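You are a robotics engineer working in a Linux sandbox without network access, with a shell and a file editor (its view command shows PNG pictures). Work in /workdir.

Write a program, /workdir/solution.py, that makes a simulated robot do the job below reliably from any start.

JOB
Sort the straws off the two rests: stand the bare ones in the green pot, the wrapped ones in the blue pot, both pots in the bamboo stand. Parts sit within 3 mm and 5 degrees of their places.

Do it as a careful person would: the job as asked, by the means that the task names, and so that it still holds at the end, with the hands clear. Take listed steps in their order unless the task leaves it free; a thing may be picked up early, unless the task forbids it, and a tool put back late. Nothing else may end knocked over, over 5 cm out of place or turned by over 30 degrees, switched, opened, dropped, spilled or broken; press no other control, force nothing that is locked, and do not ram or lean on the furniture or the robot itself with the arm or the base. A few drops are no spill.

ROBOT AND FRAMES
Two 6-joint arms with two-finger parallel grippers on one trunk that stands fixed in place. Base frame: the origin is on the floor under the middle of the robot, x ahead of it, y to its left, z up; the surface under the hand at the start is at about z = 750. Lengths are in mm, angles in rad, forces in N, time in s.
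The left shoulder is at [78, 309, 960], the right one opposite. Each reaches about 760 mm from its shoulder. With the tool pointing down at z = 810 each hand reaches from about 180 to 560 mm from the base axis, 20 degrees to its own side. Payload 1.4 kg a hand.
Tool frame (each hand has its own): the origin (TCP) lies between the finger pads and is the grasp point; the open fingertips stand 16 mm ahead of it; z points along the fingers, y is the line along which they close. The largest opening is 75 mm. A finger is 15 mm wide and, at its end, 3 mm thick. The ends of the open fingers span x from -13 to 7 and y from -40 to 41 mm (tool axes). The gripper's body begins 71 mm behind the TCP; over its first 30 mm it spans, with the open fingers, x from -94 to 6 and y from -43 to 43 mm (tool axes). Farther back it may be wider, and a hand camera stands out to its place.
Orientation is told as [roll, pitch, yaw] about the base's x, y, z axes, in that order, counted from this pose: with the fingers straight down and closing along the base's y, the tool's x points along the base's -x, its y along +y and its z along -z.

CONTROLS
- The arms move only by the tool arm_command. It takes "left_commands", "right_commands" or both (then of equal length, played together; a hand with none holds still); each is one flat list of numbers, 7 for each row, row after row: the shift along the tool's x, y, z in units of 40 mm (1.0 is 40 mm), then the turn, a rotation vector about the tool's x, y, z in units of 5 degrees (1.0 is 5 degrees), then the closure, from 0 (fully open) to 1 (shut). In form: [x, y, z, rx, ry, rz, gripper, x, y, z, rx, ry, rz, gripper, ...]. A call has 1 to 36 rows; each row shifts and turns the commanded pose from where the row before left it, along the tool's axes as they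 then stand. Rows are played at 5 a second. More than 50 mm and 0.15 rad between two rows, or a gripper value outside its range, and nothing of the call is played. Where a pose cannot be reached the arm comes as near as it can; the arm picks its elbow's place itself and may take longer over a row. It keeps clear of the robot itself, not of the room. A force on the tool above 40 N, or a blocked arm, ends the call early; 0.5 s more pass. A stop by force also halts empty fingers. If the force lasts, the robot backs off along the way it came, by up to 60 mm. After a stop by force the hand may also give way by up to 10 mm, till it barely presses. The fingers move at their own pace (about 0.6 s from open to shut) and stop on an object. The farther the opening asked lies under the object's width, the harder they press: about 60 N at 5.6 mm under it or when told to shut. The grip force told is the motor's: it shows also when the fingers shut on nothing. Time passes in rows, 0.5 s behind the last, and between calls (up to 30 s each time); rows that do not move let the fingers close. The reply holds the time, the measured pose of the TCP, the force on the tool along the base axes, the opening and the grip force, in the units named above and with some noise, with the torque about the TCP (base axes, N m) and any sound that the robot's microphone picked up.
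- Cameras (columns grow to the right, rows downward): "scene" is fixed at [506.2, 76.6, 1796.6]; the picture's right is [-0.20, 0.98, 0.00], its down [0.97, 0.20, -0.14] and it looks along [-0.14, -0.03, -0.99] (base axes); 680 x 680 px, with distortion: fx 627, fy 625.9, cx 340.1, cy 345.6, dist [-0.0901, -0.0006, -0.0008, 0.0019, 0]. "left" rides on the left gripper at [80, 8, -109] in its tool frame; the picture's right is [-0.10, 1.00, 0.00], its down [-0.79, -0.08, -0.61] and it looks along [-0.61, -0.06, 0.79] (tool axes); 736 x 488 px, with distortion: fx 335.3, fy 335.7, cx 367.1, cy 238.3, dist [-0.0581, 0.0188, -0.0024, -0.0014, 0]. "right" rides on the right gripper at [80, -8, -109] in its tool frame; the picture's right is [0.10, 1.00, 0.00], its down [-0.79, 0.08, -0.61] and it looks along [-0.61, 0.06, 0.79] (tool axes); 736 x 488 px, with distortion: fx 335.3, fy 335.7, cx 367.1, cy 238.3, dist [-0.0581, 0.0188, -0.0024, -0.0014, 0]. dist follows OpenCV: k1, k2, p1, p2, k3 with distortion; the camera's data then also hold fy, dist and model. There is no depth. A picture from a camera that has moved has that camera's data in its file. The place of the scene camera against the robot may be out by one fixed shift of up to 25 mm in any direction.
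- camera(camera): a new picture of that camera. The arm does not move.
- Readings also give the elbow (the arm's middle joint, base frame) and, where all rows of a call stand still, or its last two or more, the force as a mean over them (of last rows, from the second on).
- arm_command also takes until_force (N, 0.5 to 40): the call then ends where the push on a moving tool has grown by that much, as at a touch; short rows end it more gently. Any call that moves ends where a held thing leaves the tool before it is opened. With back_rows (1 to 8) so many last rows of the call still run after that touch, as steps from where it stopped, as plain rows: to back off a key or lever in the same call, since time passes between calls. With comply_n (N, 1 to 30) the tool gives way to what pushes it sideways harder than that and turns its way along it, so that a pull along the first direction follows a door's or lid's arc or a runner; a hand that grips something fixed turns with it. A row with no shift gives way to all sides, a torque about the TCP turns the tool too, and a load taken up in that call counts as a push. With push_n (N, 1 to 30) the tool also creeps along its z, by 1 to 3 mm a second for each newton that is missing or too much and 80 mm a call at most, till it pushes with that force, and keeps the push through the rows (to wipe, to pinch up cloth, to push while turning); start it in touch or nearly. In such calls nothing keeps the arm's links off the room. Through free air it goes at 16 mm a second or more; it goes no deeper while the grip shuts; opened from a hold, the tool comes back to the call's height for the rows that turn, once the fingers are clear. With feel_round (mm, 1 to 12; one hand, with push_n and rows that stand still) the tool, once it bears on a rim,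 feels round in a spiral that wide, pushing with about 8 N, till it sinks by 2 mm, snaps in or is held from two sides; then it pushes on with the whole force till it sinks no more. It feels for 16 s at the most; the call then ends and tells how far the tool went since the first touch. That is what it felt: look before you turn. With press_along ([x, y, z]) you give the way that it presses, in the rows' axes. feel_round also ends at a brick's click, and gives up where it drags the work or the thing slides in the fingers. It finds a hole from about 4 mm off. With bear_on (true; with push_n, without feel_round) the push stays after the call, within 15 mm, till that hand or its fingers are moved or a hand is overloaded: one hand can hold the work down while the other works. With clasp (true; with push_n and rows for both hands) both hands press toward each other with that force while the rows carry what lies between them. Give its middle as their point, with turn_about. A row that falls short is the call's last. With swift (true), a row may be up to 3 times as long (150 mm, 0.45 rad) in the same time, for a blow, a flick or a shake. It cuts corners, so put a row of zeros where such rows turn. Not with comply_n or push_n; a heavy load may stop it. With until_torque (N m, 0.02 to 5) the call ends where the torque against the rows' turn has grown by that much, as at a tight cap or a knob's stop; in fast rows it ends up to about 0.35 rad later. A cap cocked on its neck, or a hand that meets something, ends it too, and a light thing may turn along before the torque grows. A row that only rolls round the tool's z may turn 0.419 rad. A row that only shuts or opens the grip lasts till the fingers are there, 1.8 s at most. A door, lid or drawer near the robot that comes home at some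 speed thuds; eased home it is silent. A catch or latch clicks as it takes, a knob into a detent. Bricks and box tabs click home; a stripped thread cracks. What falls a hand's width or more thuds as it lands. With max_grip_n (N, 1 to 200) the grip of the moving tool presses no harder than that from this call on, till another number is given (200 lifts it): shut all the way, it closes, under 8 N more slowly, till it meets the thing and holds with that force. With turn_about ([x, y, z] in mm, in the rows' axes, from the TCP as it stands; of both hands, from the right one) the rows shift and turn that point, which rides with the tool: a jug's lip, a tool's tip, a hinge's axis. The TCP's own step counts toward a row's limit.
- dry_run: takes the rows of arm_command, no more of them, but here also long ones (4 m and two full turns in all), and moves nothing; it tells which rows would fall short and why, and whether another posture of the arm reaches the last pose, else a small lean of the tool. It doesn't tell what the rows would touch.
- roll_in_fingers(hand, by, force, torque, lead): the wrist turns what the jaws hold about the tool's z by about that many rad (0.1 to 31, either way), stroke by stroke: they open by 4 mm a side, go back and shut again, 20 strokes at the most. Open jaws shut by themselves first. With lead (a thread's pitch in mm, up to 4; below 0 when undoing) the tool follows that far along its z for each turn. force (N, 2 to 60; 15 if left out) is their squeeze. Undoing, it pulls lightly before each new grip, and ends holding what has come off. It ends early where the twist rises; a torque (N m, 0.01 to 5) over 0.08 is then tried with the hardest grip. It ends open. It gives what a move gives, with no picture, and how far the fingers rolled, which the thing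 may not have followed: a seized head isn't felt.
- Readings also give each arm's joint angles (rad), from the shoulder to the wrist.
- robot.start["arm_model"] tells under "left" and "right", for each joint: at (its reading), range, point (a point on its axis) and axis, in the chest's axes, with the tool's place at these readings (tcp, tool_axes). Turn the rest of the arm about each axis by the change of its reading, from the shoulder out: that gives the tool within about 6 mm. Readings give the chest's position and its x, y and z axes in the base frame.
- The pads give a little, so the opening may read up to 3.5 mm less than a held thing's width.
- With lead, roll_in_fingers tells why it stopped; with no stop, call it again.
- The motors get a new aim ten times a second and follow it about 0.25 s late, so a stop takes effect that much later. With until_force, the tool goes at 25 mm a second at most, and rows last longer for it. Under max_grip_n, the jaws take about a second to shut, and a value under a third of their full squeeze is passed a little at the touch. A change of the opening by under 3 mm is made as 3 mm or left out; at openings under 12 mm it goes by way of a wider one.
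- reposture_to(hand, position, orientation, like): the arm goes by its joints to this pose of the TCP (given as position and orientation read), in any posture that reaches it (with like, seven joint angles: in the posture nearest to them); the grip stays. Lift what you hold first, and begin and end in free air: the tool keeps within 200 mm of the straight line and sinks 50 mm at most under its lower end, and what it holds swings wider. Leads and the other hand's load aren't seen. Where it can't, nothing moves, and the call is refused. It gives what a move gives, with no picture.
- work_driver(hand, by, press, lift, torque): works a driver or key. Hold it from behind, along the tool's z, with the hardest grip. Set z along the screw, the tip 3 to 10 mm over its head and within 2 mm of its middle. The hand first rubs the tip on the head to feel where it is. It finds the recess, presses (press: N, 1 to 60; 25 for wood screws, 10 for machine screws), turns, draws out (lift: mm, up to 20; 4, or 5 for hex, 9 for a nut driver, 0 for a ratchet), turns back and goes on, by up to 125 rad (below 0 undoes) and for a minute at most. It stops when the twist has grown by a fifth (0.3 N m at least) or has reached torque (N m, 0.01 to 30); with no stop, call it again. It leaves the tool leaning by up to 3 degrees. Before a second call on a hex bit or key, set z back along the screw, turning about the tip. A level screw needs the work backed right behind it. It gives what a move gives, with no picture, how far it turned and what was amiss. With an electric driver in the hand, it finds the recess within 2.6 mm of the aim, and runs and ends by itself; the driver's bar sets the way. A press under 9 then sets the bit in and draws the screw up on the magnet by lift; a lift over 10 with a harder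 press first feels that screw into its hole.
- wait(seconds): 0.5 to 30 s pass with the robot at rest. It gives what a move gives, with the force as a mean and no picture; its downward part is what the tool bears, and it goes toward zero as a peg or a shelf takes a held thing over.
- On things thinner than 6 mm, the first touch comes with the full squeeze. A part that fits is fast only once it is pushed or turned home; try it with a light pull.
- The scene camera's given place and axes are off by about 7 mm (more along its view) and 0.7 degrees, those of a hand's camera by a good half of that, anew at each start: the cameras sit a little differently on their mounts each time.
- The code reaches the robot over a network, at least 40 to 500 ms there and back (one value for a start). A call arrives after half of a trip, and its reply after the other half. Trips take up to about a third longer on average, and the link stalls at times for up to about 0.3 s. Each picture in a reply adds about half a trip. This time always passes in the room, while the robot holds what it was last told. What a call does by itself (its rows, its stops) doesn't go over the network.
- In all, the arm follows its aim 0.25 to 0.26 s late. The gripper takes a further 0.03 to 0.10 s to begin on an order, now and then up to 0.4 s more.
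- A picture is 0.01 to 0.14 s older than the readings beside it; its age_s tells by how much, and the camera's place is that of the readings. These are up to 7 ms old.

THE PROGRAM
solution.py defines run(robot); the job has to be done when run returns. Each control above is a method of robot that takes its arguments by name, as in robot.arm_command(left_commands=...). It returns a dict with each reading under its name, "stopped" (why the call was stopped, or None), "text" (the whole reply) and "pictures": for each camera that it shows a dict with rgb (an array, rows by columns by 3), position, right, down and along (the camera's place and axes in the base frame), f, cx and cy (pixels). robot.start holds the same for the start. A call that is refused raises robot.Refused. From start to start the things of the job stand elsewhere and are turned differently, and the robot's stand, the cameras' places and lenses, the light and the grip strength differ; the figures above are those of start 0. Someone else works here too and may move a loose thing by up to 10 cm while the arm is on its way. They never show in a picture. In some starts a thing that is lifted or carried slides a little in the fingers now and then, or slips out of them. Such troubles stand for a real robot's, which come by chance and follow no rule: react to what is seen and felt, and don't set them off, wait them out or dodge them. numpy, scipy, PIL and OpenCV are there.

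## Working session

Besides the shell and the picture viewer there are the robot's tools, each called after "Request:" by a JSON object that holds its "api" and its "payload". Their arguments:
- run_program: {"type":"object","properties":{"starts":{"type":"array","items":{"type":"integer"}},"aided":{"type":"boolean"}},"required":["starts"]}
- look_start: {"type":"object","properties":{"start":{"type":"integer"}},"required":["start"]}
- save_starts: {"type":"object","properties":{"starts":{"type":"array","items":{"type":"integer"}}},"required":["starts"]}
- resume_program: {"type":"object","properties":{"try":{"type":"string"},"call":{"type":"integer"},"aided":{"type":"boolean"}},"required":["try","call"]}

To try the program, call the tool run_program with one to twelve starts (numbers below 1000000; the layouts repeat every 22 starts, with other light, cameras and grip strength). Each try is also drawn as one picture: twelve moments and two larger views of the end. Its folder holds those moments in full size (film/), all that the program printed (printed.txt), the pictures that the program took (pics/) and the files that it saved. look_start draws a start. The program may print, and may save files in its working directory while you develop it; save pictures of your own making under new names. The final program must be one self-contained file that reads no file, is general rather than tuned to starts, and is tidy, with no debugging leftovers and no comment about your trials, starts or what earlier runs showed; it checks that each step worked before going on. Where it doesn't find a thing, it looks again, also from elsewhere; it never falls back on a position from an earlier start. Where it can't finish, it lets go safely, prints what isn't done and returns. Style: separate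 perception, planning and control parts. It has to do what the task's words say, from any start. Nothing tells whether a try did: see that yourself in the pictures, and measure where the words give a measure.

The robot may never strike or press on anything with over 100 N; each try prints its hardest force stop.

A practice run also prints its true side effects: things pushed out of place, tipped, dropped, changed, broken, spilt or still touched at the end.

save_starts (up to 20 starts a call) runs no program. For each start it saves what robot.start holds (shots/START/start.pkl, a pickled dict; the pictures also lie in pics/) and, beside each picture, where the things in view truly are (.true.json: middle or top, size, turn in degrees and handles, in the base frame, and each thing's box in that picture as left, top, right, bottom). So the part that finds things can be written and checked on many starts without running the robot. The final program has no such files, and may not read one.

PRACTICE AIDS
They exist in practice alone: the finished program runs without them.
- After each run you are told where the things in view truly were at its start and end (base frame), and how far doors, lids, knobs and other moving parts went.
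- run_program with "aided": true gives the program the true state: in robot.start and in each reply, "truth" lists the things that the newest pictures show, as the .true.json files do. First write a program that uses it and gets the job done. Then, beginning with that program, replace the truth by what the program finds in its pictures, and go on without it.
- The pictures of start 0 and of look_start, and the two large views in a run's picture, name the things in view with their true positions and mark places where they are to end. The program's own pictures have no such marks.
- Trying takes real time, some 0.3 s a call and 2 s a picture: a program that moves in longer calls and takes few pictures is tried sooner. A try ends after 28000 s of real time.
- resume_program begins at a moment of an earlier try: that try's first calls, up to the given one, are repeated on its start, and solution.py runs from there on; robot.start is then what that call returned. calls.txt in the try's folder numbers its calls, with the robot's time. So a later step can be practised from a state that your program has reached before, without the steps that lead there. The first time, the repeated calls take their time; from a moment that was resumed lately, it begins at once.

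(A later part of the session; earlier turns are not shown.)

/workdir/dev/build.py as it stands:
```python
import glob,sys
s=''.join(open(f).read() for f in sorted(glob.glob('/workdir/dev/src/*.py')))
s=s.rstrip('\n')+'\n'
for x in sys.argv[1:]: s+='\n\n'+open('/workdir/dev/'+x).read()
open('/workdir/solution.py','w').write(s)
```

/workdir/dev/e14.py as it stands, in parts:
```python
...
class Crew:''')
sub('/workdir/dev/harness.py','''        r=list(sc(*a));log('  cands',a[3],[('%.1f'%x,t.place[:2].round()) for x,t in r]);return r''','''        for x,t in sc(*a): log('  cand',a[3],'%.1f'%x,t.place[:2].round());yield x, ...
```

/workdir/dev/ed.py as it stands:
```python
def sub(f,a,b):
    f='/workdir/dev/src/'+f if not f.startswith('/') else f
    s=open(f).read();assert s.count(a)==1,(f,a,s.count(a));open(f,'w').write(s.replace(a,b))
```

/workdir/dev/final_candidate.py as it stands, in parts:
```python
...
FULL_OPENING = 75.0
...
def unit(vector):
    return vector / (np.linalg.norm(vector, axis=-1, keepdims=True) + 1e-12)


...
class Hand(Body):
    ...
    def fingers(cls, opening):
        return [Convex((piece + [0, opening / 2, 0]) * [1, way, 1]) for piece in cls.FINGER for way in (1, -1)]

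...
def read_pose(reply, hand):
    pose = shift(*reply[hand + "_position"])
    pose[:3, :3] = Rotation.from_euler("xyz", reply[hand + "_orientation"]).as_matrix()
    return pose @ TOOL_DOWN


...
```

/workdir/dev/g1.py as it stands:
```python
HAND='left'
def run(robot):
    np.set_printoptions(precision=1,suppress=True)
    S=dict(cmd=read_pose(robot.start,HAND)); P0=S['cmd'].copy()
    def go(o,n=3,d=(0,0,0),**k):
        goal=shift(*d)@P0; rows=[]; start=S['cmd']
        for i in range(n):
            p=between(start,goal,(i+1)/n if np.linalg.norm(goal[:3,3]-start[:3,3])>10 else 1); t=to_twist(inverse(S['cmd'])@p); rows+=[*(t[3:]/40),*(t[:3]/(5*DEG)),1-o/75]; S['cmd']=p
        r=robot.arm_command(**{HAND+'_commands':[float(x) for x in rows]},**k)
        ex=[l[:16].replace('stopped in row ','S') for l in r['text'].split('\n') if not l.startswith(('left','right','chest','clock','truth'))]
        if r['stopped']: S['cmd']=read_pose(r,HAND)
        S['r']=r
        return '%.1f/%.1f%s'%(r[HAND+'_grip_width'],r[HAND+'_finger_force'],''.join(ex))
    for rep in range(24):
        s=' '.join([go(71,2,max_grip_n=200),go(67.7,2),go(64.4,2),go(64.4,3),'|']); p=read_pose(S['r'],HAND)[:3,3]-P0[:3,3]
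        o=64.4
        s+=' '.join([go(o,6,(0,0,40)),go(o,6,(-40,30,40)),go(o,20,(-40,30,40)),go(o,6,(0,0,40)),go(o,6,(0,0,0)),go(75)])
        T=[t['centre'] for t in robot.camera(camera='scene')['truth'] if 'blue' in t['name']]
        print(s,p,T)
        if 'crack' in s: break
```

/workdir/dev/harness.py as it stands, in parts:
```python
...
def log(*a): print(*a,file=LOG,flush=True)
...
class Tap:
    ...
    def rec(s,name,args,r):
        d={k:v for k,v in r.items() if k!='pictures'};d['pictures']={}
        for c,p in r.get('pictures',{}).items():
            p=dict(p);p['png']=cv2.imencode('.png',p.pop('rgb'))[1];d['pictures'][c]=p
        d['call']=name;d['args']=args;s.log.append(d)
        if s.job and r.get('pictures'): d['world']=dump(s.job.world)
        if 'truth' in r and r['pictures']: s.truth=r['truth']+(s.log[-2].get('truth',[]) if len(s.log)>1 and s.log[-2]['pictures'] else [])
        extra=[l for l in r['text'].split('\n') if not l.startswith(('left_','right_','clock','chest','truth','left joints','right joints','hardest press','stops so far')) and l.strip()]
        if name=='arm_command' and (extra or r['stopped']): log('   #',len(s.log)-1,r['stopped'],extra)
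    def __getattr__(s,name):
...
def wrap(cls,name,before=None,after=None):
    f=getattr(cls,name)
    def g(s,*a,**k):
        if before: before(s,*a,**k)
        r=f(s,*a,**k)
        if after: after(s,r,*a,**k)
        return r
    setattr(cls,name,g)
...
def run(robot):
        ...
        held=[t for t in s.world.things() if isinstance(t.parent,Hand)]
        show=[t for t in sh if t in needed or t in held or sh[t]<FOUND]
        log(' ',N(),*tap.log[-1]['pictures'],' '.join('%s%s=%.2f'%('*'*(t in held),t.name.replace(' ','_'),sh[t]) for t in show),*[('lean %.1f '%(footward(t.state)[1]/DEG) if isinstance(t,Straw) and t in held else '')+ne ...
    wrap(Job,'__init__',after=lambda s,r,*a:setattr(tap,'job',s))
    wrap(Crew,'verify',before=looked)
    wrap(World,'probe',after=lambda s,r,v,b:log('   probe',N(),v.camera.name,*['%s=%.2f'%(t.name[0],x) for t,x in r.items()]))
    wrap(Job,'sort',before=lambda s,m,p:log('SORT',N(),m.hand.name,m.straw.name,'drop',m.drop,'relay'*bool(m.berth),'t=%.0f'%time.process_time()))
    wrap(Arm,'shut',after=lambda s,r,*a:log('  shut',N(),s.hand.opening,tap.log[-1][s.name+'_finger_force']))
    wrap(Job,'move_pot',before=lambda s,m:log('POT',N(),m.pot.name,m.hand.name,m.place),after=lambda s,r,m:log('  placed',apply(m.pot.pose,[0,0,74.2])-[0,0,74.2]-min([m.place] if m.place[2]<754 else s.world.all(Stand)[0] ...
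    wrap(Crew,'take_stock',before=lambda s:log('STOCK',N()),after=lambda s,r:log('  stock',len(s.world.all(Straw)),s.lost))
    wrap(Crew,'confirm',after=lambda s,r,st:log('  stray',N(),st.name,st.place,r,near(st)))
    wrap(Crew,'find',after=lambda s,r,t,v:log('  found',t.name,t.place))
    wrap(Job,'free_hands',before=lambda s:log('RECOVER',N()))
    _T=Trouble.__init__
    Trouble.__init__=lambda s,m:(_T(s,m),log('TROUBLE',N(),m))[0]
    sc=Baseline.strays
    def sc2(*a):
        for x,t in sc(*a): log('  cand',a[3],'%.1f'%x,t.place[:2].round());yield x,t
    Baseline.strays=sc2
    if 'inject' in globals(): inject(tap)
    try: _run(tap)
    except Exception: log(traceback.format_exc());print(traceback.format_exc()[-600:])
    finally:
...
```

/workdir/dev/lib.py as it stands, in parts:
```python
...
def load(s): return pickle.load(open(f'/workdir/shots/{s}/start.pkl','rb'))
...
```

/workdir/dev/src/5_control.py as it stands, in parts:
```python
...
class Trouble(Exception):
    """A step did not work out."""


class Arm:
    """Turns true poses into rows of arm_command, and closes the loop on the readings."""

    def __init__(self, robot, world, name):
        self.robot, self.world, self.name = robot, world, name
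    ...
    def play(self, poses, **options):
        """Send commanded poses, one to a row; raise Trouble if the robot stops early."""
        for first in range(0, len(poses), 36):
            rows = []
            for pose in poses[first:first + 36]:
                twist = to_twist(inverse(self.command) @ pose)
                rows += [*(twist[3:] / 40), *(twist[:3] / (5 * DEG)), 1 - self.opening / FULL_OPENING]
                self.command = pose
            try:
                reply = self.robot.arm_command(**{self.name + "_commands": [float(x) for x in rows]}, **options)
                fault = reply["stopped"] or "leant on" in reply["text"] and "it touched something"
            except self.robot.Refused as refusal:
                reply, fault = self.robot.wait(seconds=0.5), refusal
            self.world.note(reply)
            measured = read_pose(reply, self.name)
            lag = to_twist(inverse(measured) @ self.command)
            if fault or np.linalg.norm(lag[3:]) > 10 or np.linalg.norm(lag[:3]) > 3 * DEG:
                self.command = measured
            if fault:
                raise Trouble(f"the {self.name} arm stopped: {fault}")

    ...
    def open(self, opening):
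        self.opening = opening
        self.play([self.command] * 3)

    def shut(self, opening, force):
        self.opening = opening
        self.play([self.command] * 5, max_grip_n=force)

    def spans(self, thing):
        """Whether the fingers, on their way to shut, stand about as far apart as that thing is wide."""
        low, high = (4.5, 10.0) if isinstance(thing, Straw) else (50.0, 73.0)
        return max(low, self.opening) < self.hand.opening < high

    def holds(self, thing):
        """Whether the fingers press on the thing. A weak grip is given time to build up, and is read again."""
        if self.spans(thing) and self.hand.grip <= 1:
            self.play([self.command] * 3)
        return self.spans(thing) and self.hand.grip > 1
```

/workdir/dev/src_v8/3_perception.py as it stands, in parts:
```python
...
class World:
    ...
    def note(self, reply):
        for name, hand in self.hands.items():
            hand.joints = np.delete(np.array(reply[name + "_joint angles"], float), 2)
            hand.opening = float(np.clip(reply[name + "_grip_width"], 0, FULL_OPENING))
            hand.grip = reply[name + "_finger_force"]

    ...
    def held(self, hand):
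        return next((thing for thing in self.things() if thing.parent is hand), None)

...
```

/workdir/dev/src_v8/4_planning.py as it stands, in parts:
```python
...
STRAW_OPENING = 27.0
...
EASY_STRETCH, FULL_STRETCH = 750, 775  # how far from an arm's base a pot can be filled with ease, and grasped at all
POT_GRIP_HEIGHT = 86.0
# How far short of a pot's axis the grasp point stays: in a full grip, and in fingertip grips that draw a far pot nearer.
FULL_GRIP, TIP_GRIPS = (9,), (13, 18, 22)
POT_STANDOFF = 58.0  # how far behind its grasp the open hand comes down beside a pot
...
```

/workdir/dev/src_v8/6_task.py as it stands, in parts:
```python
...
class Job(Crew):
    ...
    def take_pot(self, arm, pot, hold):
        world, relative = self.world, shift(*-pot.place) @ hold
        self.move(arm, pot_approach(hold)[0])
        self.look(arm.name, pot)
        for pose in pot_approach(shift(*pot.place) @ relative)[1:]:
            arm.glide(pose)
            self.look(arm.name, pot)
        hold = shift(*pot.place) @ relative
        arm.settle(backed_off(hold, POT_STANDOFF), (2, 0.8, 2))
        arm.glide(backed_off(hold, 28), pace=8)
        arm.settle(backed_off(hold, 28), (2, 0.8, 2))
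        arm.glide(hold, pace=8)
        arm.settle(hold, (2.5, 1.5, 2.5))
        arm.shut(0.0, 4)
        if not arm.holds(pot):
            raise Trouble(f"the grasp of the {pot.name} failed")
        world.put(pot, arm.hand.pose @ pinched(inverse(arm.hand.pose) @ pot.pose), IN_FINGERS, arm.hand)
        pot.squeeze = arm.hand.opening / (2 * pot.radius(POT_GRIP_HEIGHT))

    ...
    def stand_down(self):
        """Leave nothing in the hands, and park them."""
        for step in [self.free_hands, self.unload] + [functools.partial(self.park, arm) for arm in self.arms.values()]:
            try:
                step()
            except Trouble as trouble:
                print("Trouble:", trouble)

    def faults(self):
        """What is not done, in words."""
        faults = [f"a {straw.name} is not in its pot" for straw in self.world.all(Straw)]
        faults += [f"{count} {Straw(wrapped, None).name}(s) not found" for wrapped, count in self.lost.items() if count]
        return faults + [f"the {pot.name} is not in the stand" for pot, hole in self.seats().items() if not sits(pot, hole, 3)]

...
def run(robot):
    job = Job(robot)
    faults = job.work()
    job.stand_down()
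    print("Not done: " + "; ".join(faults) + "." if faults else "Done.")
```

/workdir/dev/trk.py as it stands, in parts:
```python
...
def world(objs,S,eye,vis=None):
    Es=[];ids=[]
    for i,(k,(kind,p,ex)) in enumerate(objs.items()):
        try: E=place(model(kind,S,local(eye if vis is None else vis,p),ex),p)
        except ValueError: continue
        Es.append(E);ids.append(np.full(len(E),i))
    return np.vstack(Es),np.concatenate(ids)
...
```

View /workdir/runs/049_start3002/film.png

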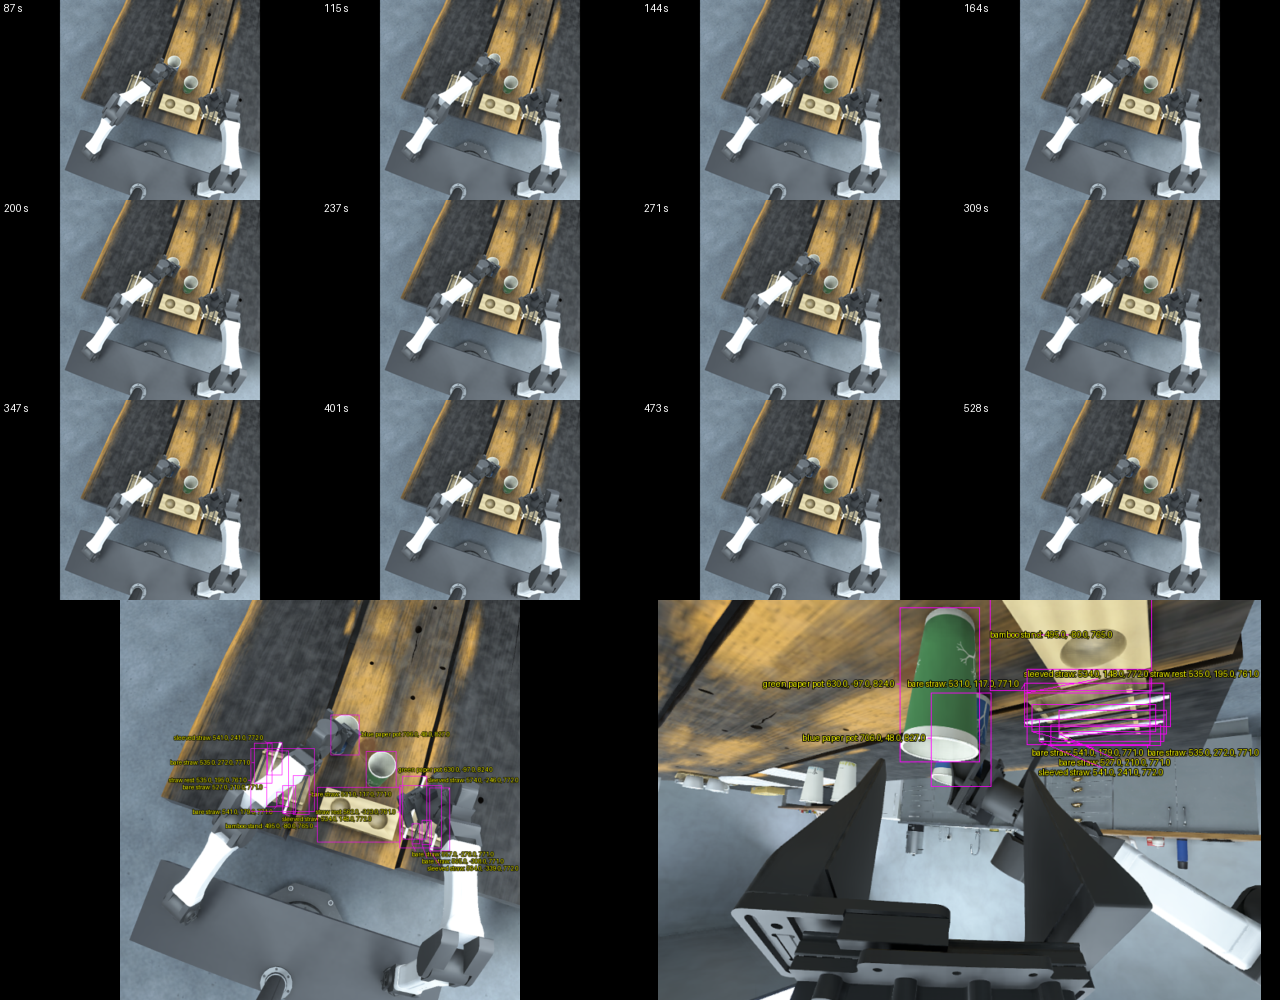

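```bash
cd /workdir/dev; python - <<'EOF'
s=open('g1.py').read()
i=s.index("    for rep in range(24):")
s=s[:i]+'''    back=-unit(P0[:3,2]*[1,1,0])
    for b in (13,13,9,9,4,4,0):
        d=back*b
        go(75,4,d+back*12);go(75,4,d);go(75,2,d)
        s=' '.join([go(71.5,2,d,max_grip_n=200),go(68,2,d),go(64.5,2,d),go(64.5,3,d),go(64.5,3,d),go(64.5,3,d),'|']); p=read_pose(S['r'],HAND)[:3,3]-P0[:3,3]
        if b>5: s+=' '.join([go(61.3,2,d),go(61.3,3,d),go(61.3,3,d),go(61.3,3,d)])
        go(75,3,d)
        T=[t['centre'] for t in robot.camera(camera='scene')['truth'] if 'blue' in t['name']]
        print(b,s,'%.1f'%(p@back),T)
        if 'crack' in s: break
'''
open('g2.py','w').write(s)
EOF
python build.py g2.py; sed -n 425,540p src/4_planning.py
```

```text
def pot_grip(pitch, short):
    """The pose of a pot in a tool that holds it from the side.

    Steep fingers stay farther back, as the rim is wider than they open; flat ones go higher, to keep the camera up.
    """
    short = max(short, FULL_GRIP[0] + 0.7 * (69 - pitch / DEG))
    return inverse(tool_pose([-short, 0, POT_GRIP_HEIGHT + 2 * max(pitch / DEG - 78, 0)], 0, pitch))


def carry_height(*places):
    """The height of a pot's foot on its way: just above the table, or above the stand if one of the places is there."""
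    return TABLE + 15 + (Stand.HEIGHT if max(place[2] for place in places) > TABLE + 4 else 0)


def pot_hold(held, place, heading, tip=0.0):
    """The tool's pose at which a pot with that pose in the tool stands at the place, upright or tipped forward."""
    grip = inverse(held)
    return shift(*place) @ turn("z", heading) @ turn("y", tip) @ turn("z", -bearing(grip[:3, 2])) @ grip


def pot_approach(hold):
    """The poses by which the open hand comes to a pot."""
    return [raised(backed_off(hold, POT_STANDOFF + 20), 90), raised(backed_off(hold, POT_STANDOFF), 40),
            backed_off(hold, POT_STANDOFF)]


def pot_exit(hold):
    """The poses by which the open hand leaves a pot: level at first, as the pot widens upward."""
    return [backed_off(hold, 18), raised(backed_off(hold, POT_STANDOFF), 40)]


def pot_setting(room, held, place, heading):
    """The hold that sets a pot down. If it has slid so that the hand would come too low, it is tipped a little."""
    holds = [pot_hold(held, place, heading, tip * DEG) for tip in range(9)]
    return next((hold for margin in (3, 1) for hold in holds if room.admits(sweep(hold, *pot_exit(hold))[:5], margin)), holds[0])


def pot_holds(world, hand, pot, held, place, margin):
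    """Holds of the pot at a place that have a free way in and out, as (cost, pose), the freest first."""
    room = Room(world, hand, FULL_OPENING, ignore=[pot])
    options = []
    for swing in range(-64, 65, 8):
        heading = bearing(outward(hand, place)) + swing * DEG
        hold = pot_setting(room, held, place, heading) if pot.parent is hand else pot_hold(held, place, heading)
        poses = [hold, raised(hold, Stand.HEIGHT + 12), backed_off(hold, POT_STANDOFF / 2)] + pot_approach(hold)
        if room.reaches(hold, margin / 3) and room.admits(poses, margin):
            options.append((0.08 * abs(swing) - min(room.clearance(poses), 16), hold))
    for cost, hold in sorted(options, key=lambda option: option[0]):
        if room.admits(sweep(*pot_approach(hold), hold, *pot_exit(hold)), margin):
            yield cost, hold


def plan_carry(world, hand, pot, held, start, place, margin):
    """The way of a lifted pot to above the place, as (cost, route, hold at the place), or None."""
    room = Room(world, hand, 2 * Pot.radius(POT_GRIP_HEIGHT), load_cloud(pot, held), ignore=[pot])
    for cost, hold in itertools.islice(pot_holds(world, hand, pot, held, place, margin), 3):
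        route = room.level_route(start, raised(hold, carry_height(place) - place[2]), margin)
        if route is not None:
            return cost + len(route) + 0.05 * (max(pose[2, 3] for pose in route) - start[2, 3]), route, hold
    return None


def pot_picks(world, pot, short):
    """Ways to take the pot where it stands, as (cost, hand, the pot's pose in the tool, hold), the cheapest first."""
    picks = []
    for hand, pitch in itertools.product(world.hands.values(), (70, 67, 64, 60, 56, 74, 78, 82)):
        held = pot_grip(pitch * DEG, short)
        picks += [(cost + 1.2 * abs(69 - pitch) + 0.04 * stretch(hand, pot.place), hand, held, hold)
                  for cost, hold in itertools.islice(pot_holds(world, hand, pot, held, pot.place, 5), 1)]
    return sorted(picks, key=lambda pick: pick[0])


def pot_moves(world, pot, places, grips=FULL_GRIP):
    """The best way to bring the pot to each of the places that it can go to, in the first grip that reaches it."""
    picks = next(filter(None, (pot_picks(world, pot, short) for short in grips)), [])
    for place in places:
        options = []
        for cost, hand, held, hold in picks:
            carry = plan_carry(world, hand, pot, held, raised(hold, carry_height(pot.place, place) - pot.place[2]), place, 5)
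            if carry is not None:
                options.append(PotMove(cost + carry[0], pot, place, hand, hold, carry[2]))
            if len(options) == 4:
                break
        if options:
            yield min(options, key=lambda move: move.cost)


def filling_places(world, pot):
    """Other free places on the table within easy reach of both arms and out of the hands' way, with their costs."""
    stand = world.all(Stand)[0]
    places = box(np.arange(stand.place[0], 730, 12), np.arange(-240, 241, 12), (TABLE,))
    nearest, farthest = np.sort([stretch(hand, places) for hand in world.hands.values()], axis=0)
    gaps = [thing.distance(places + 3 * UP) - Pot.RIM_RADIUS for thing in world.all((Stand, Rest))]
    gaps += [np.linalg.norm((places - other.place)[:, :2], axis=1) - 108 for other in world.all(Pot) if other is not pot]
    gaps += [straw.distance(places + 22 * UP) - 95 for straw in world.all(Straw) if not isinstance(straw.parent, Hand)]
    gap, way = np.min(gaps, axis=0), np.linalg.norm(places - pot.place, axis=1)
    strain = np.maximum(farthest - 680, 0) + 1.5 * np.maximum(nearest + SHOVE - FULL_STRETCH, 0)
    costs = 0.5 * way + strain - 3 * np.minimum(gap, 50)
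    free = (farthest < EASY_STRETCH - 20) & (gap > 12) & (way > 25)
    return list(zip(costs[free], places[free]))


def staging_moves(world, pot, others):
    """Moves to some well spaced filling places; first the cheap ones that leave a cheap one for each other pot."""
    options, places = [], []
    for cost, place in filling_places(world, pot):
        with supposing(pot, shift(*place)):
            later = [filling_places(world, other) for other in others if other is not pot]
        if all(later):
            options.append((cost + sum(min(cost for cost, _ in choice) for choice in later), place))
    for _, place in sorted(options, key=lambda option: option[0]):
        if all(np.linalg.norm(place - other) > 36 for other in places):
            places.append(place)
    return pot_moves(world, pot, places[:14], FULL_GRIP + TIP_GRIPS)
```

Request:
{"api": "resume_program", "payload": {"try": "037_start3002", "call": 45, "aided": true}}

```text
start 3002: the program ran to its end; ended at 190 s after 93 calls; force stops 0; side effects: none; picture: runs/050_start3002/film.png
truly, at the start (base frame, mm): green paper pot middle [630.0, -97.0, 824.0], turned -33.0 degrees; bare straw middle [541.0, 179.0, 771.0], turned -90.0 degrees; bare straw middle [535.0, 272.0, 771.0], turned -90.0 degrees; bare straw middle [557.0, -276.0, 771.0], turned -94.0 degrees; bare straw middle [551.0, -369.0, 771.0], turned -94.0 degrees; bare straw middle [531.0, 117.0, 771.0], turned -90.0 degrees; bare straw middle [565.0, -308.0, 771.0], turned -94.0 degrees; bare straw middle [527.0, 210.0, 771.0], turned -90.0 degrees; blue paper pot middle [726.0, 36.0, 824.0], turned -158.0 degrees; sleeved straw middle [541.0, 241.0, 772.0], turned -90.0 degrees; sleeved straw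 middle [564.0, -401.0, 772.0], turned -94.0 degrees; sleeved straw middle [534.0, 148.0, 772.0], turned -90.0 degrees; sleeved straw middle [574.0, -246.0, 772.0], turned -94.0 degrees; sleeved straw middle [564.0, -339.0, 772.0], turned -94.0 degrees; straw rest middle [535.0, 195.0, 761.0], turned -90.0 degrees
truly, at the end (base frame, mm): green paper pot middle [630.0, -97.0, 824.0], turned -33.0 degrees; bare straw middle [541.0, 179.0, 771.0], turned -90.0 degrees; bare straw middle [535.0, 272.0, 771.0], turned -90.0 degrees; bare straw middle [557.0, -276.0, 771.0], turned -94.0 degrees; bare straw middle [531.0, 117.0, 771.0], turned -90.0 degrees; bare straw middle [565.0, -308.0, 771.0], turned -94.0 degrees; bare straw middle [527.0, 210.0, 771.0], turned -90.0 degrees; blue paper pot middle [754.0, 34.0, 824.0], turned 92.0 degrees; sleeved straw middle [541.0, 241.0, 772.0], turned -90.0 degrees; sleeved straw middle [534.0, 148.0, 772.0], turned -90.0 degrees; sleeved straw middle [574.0, -246.0, 772.0], turned -94.0 degrees; sleeved straw middle [564.0, -339.0, 772.0], turned -94.0 degrees; bamboo stand middle [495.0, -80.0, 765.0], turned -90.0 degrees; straw rest middle [562.0, -323.0, 761.0], turned -94.0 degrees; straw rest middle [535.0, 195.0, 761.0], turned -90.0 degrees
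13 71.1/0.1 68.0/0.9 63.2/0.1 63.2/0.1 63.2/0.2 63.2/0.1 |63.2/0.1 63.2/0.1 63.2/0.0 63.2/0.1 12.5 [[755.0, 44.0, 824.0]]
13 71.1/0.1 68.0/0.0 64.9/0.1 64.9/0.1 64.9/0.2 64.9/0.1 |60.9/0.1 60.9/0.1 60.9/0.0 60.9/0.0 13.9 [[755.0, 44.0, 824.0]]
9 71.1/0.1 68.0/0.1 63.9/0.1 63.9/0.2 63.9/0.0 63.9/0.1 |60.9/0.1 60.9/0.1 60.9/0.1 60.9/0.1 9.3 [[755.0, 40.0, 824.0]]
9 71.1/0.1 68.0/0.0 64.9/0.0 64.9/0.2 64.9/0.1 64.9/0.0 |60.9/0.1 60.9/0.1 60.9/0.1 60.9/0.1 10.1 [[755.0, 40.0, 824.0]]
4 71.1/0.0 68.0/0.0 63.9/0.1 63.9/0.0 63.9/0.2 63.9/0.0 | 4.2 [[754.0, 35.0, 824.0]]
4 71.1/0.1 68.0/0.0 64.9/0.0 64.9/0.0 64.9/0.1 64.9/0.1 | 5.3 [[754.0, 35.0, 824.0]]
0 71.1/0.1 68.0/0.0 64.9/0.1 64.9/0.0 64.9/0.0 64.9/0.1 | 1.4 [[754.0, 34.0, 824.0]]
```

```bash
cd /workdir/dev; sed -i 's/for b in (13,13,9,9,4,4,0):/for b in (7,7,7,3,3):/; s/if b>5: s+=/if 0: s+=/' g2.py; python build.py g2.py; grep -n "" ../runs/037_start3002/calls.txt | sed -n 1,2p
```

```text
1:1 0.1 s camera
2:2 2.8 s arm_command
```

Request:
{"api": "resume_program", "payload": {"try": "037_start3002", "call": 45, "aided": true}}

```text
start 3002: the program ran to its end; ended at 152 s after 55 calls; force stops 0; side effects: none; picture: runs/051_start3002/film.png
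truly, at the start (base frame, mm): green paper pot middle [630.0, -97.0, 824.0], turned -33.0 degrees; bare straw middle [541.0, 179.0, 771.0], turned -90.0 degrees; bare straw middle [535.0, 272.0, 771.0], turned -90.0 degrees; bare straw middle [557.0, -276.0, 771.0], turned -94.0 degrees; bare straw middle [551.0, -369.0, 771.0], turned -94.0 degrees; bare straw middle [531.0, 117.0, 771.0], turned -90.0 degrees; bare straw middle [565.0, -308.0, 771.0], turned -94.0 degrees; bare straw middle [527.0, 210.0, 771.0], turned -90.0 degrees; blue paper pot middle [726.0, 36.0, 824.0], turned -158.0 degrees; sleeved straw middle [541.0, 241.0, 772.0], turned -90.0 degrees; sleeved straw middle [564.0, -401.0, 772.0], turned -94.0 degrees; sleeved straw middle [534.0, 148.0, 772.0], turned -90.0 degrees; sleeved straw middle [574.0, -246.0, 772.0], turned -94.0 degrees; sleeved straw middle [564.0, -339.0, 772.0], turned -94.0 degrees; straw rest middle [535.0, 195.0, 761.0], turned -90.0 degrees
truly, at the end (base frame, mm): green paper pot middle [630.0, -97.0, 824.0], turned -33.0 degrees; bare straw middle [541.0, 179.0, 771.0], turned -90.0 degrees; bare straw middle [535.0, 272.0, 771.0], turned -90.0 degrees; bare straw middle [557.0, -276.0, 771.0], turned -94.0 degrees; bare straw middle [531.0, 117.0, 771.0], turned -90.0 degrees; bare straw middle [565.0, -308.0, 771.0], turned -94.0 degrees; bare straw middle [527.0, 210.0, 771.0], turned -90.0 degrees; blue paper pot middle [725.0, 37.0, 824.0], turned -158.0 degrees; sleeved straw middle [541.0, 241.0, 772.0], turned -90.0 degrees; sleeved straw middle [534.0, 148.0, 772.0], turned -90.0 degrees; sleeved straw middle [574.0, -246.0, 772.0], turned -94.0 degrees; sleeved straw middle [564.0, -339.0, 772.0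], turned -94.0 degrees; bamboo stand middle [495.0, -80.0, 765.0], turned -90.0 degrees; straw rest middle [562.0, -323.0, 761.0], turned -94.0 degrees; straw rest middle [535.0, 195.0, 761.0], turned -90.0 degrees
7 71.1/0.1 68.0/1.2 63.6/1.9S2 63.6/2.3 63.6/2.2 63.6/2.5 | 6.5 [[726.0, 36.0, 824.0]]
7 71.4/0.0 67.7/1.4S2 64.6/0.3S2 64.9/2.1 64.9/1.5 64.9/1.3 | 6.8 [[726.0, 36.0, 824.0]]
7 71.7/0.1 68.0/0.8S2 63.6/2.1S2 63.6/2.8 63.6/2.2 63.6/2.9 | 5.2 [[726.0, 36.0, 824.0]]
3 71.1/1.5 67.3/1.2S2 63.9/2.0S2 63.9/2.9 63.9/2.0 63.9/1.7 | 3.0 [[725.0, 36.0, 824.0]]
3 71.7/0.1 68.3/1.7S2 62.9/3.4S2 62.9/3.5 62.9/3.3 62.9/3.6 | 2.2 [[725.0, 37.0, 824.0]]
```

```bash
cd /workdir/dev; cp -r src src_v9; grep -h "held thing left" ../runs/*/dev.txt | head -3 | cut -c1-250; grep -n "def note" -A14 src/3_perception.py; grep -n "class World" -A22 src/3_perception.py; cat sum.sh; grep -n "\.opening" src/*.py | cut -c1-170
```

```text
   # 51 stopped in row 12 (left hand): the held thing left the tool; the commanded pose is now the measured one ['stopped in row 12 (left hand): the held thing left the tool; the commanded pose is now the measured one']
TROUBLE 51 the left arm stopped: stopped in row 12 (left hand): the held thing left the tool; the commanded pose is now the measured one
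120:    def note(self, reply):
121-        for name, hand in self.hands.items():
122-            hand.joints = np.delete(np.array(reply[name + "_joint angles"], float), 2)
123-            hand.opening = float(np.clip(reply[name + "_grip_width"], 0, FULL_OPENING))
124-            hand.grip = reply[name + "_finger_force"]
125-
126-    def all(self, kind):
127-        return [body for body in self.bodies if isinstance(body, kind)]
128-
129-    def things(self):
130-        return self.all((Stand, Rest, Pot, Straw))
131-
132-    def other(self, hand):
133-        return next(other for other in self.hands.values() if other is not hand)
134-
104:class World:
105-    """A Kalman filter over the poses of all things and cameras and the errors of both arms."""
106-
107-    EDGE_NOISE, EDGE_STEP, INLIER = 0.8, 7.0, 1.3
108-
109-    def __init__(self, start):
110-        self.bodies, self.covariance = [], np.zeros((0, 0))
111-        self.random = np.random.default_rng(0)
112-        self.hands = {name: self.add(Hand(name), ERROR_SPREAD) for name in HANDS}
113-        self.note(start)
114-        scene = Body("scene", picture_pose(start["pictures"]["scene"]))
115-        self.cameras = {"scene": self.add(scene, spread(0.7, 14))}
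116-        for name, hand in self.hands.items():
117-            mount = inverse(read_pose(start, name)) @ picture_pose(start["pictures"][name])
118-            self.cameras[name] = self.add(Body(name + " camera", mount, hand), spread(0.3, 3.5))
119-
120-    def note(self, reply):
121-        for name, hand in self.hands.items():
122-            hand.joints = np.delete(np.array(reply[name + "_joint angles"], float), 2)
123-            hand.opening = float(np.clip(reply[name + "_grip_width"], 0, FULL_OPENING))
124-            hand.grip = reply[name + "_finger_force"]
125-
126-    def all(self, kind):
#!/bin/bash
# brief of runs matching a prefix
for d in /workdir/runs/$1*; do echo "== $(basename $d): $(tail -1 $d/printed.txt | cut -c1-150) | $(tail -1 $d/dev.txt)"; echo -n "   "; grep '^SORT\|^POT' $d/dev.txt | awk '/^SORT/{printf "%s%s%s%s ",substr($3,1,1),substr($4,1,1),$7,($8=="relay"?"R":"")} /^POT/{printf "P%s%s ",substr($3,1,1),substr($5,1,1)}'; echo; grep 'TROUBLE\|#\|stray\|placed\|Error' $d/dev.txt | cut -c1-130 | head -${2:-14} | tr '\n' ';' | sed 's/  */ /g'; echo; done
src/2_models.py:260:        self.side, self.joints, self.opening, self.grip = SIDE[name], None, FULL_OPENING, 0.0
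src/2_models.py:268:        return self.fingers(self.opening) + [self.BODY, self.MOTORS, self.LENS, self.STALK]
src/3_perception.py:123:            hand.opening = float(np.clip(reply[name + "_grip_width"], 0, FULL_OPENING))
src/5_control.py:17:        self.opening = FULL_OPENING  # as commanded
src/5_control.py:25:                rows += [*(twist[3:] / 40), *(twist[:3] / (5 * DEG)), 1 - self.opening / FULL_OPENING]
src/5_control.py:96:        self.opening = opening
src/5_control.py:100:        self.opening = opening
src/5_control.py:106:        return max(low, self.opening) < self.hand.opening < high
src/6_task.py:60:        return Room(self.world, arm.hand, max(arm.hand.opening, arm.opening),
src/6_task.py:90:        arm.opening = FULL_OPENING
src/6_task.py:313:        self.busy, arm.opening = arm.hand, STRAW_OPENING
src/6_task.py:434:        arm.opening = FULL_OPENING
src/6_task.py:461:        pot.squeeze = arm.hand.opening / (2 * pot.radius(POT_GRIP_HEIGHT))
src/6_task.py:539:            if world.held(hand) is None and arm.opening < STRAW_OPENING:
src/6_task.py:540:                arm.open(FULL_OPENING if hand.opening > STRAW_OPENING or isinstance(thing, Pot) else STRAW_OPENING)
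```

```bash
cd /workdir/dev; python - <<'EOF'
from ed import *
sub('5_control.py','''    """A step did not work out."""

''','''    """A step did not work out."""


class Slip(Trouble):
    """The robot stopped a move, as it took a held thing to have left the fingers."""

''')
sub('5_control.py','''                raise Trouble(f"the {self.name} arm stopped: {fault}")''',
'''                raise (Slip if "left the tool" in str(fault) else Trouble)(f"the {self.name} arm stopped: {fault}")''')
sub('5_control.py','''    def shut(self, opening, force):
        self.opening = opening
        self.play([self.command] * 5, max_grip_n=force)

    def spans(self, thing):
        """Whether the fingers, on their way to shut, stand about as far apart as that thing is wide."""
        low, high = (4.5, 10.0) if isinstance(thing, Straw) else (50.0, 73.0)
        return max(low, self.opening) < self.hand.opening < high
''','''    def shut(self, opening, force):
        self.opening = opening
        self.play([self.command] * 5, max_grip_n=force)

    def squeeze(self, opening):
        """Close on a soft thing in small steps to a set opening, with no force control to overshoot and crush it.

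        As the thing gives, the robot may take it for lost; so the grip has to be judged afterwards.
        """
        pose = self.command
        for self.opening in [*np.linspace(self.opening, opening, 4)[1:], opening]:
            with contextlib.suppress(Slip):
                self.play([pose] * 3, max_grip_n=200)

    def spans(self, thing):
        """Whether the fingers stand about as far apart as that thing is wide."""
        low, high = (5.0, 10.0) if isinstance(thing, Straw) else (55.0, 72.0)
        return low < self.hand.opening < high
''')
sub('6_task.py',"        arm.shut(0.0, 4)\n","        arm.squeeze(POT_OPENING)\n")
sub('4_planning.py',"POT_GRIP_HEIGHT = 86.0\n","POT_GRIP_HEIGHT = 86.0\nPOT_OPENING = 63.8  # the fingers dent the paper wall by about 3 mm a side, which holds the pot with about 3 N\n")
sub('6_task.py','''            if world.held(hand) is None and arm.opening < STRAW_OPENING:
                arm.open(FULL_OPENING if hand.opening > STRAW_OPENING or isinstance(thing, Pot) else STRAW_OPENING)
''','''            if world.held(hand) is None and arm.opening not in (STRAW_OPENING, FULL_OPENING):
                arm.open(FULL_OPENING if max(arm.opening, hand.opening) > STRAW_OPENING else STRAW_OPENING)
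''')
sub('3_perception.py','''        self.random = np.random.default_rng(0)
''','''        self.random = np.random.default_rng(0)
        self.cracked = False  # whether something was heard to crack
''')
sub('3_perception.py','''    def note(self, reply):
''','''    def note(self, reply):
        self.cracked |= "heard: crack" in reply["text"]
''')
sub('6_task.py','''    job.stand_down()
    print("Not done''','''    job.stand_down()
    if job.world.cracked:
        faults.append("something was heard to crack")
    print("Not done''')
s=open('harness.py').read()
s=s.replace("    wrap(Job,'move_pot'","    wrap(Arm,'squeeze',after=lambda s,r,*a:log('  squeeze',N(),*['%.1f/%.1f'%(x[s.name+'_grip_width'],x[s.name+'_finger_force']) for x in tap.log[-4:]]))\n    wrap(Job,'move_pot'")
s=s.replace("(_T(s,m),log('TROUBLE',N(),m))[0]","(_T(s,m),log('TROUBLE',N(),m) if sys._getframe(2).f_code.co_name!='squeeze' else None)[0]")
s=s.replace("if name=='arm_command' and (extra or r['stopped']):","if name=='arm_command' and (extra or r['stopped']) and not (args.get('max_grip_n')==200 and len(extra)==1 and 'left the tool' in extra[0]):")
open('harness.py','w').write(s)
EOF
python build.py; python chk.py; python - <<'EOF'
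import pickle
s=pickle.load(open('/workdir/shots/0/start.pkl','rb')); print(s.keys()); print(repr(s['text'][:200]))
EOF
python build.py harness.py
```

```text
unused ['run']
dict_keys(['stopped', 'text', 'clock', 'left_position', 'left_orientation', 'left_force', 'left_moment', 'left_grip_width', 'left_finger_force', 'left_joint angles', 'left_elbow', 'right_position', 'right_orientation', 'right_force', 'right_moment', 'right_grip_width', 'right_finger_force', 'right_joint angles', 'right_elbow', 'chest position', 'chest axes', 'pictures', 'arm_model'])
'clock: 0.0\nleft_position: [280.8, 431.6, 971.9]\nleft_orientation: [0.008, 0.002, 0.005]\nleft_force: [0.4, 0.2, -0.4]\nleft_moment: [-0.02, -0.02, -0.02]\nleft_grip_width: 75.0\nleft_finger_force: 0.1\nlef'
```

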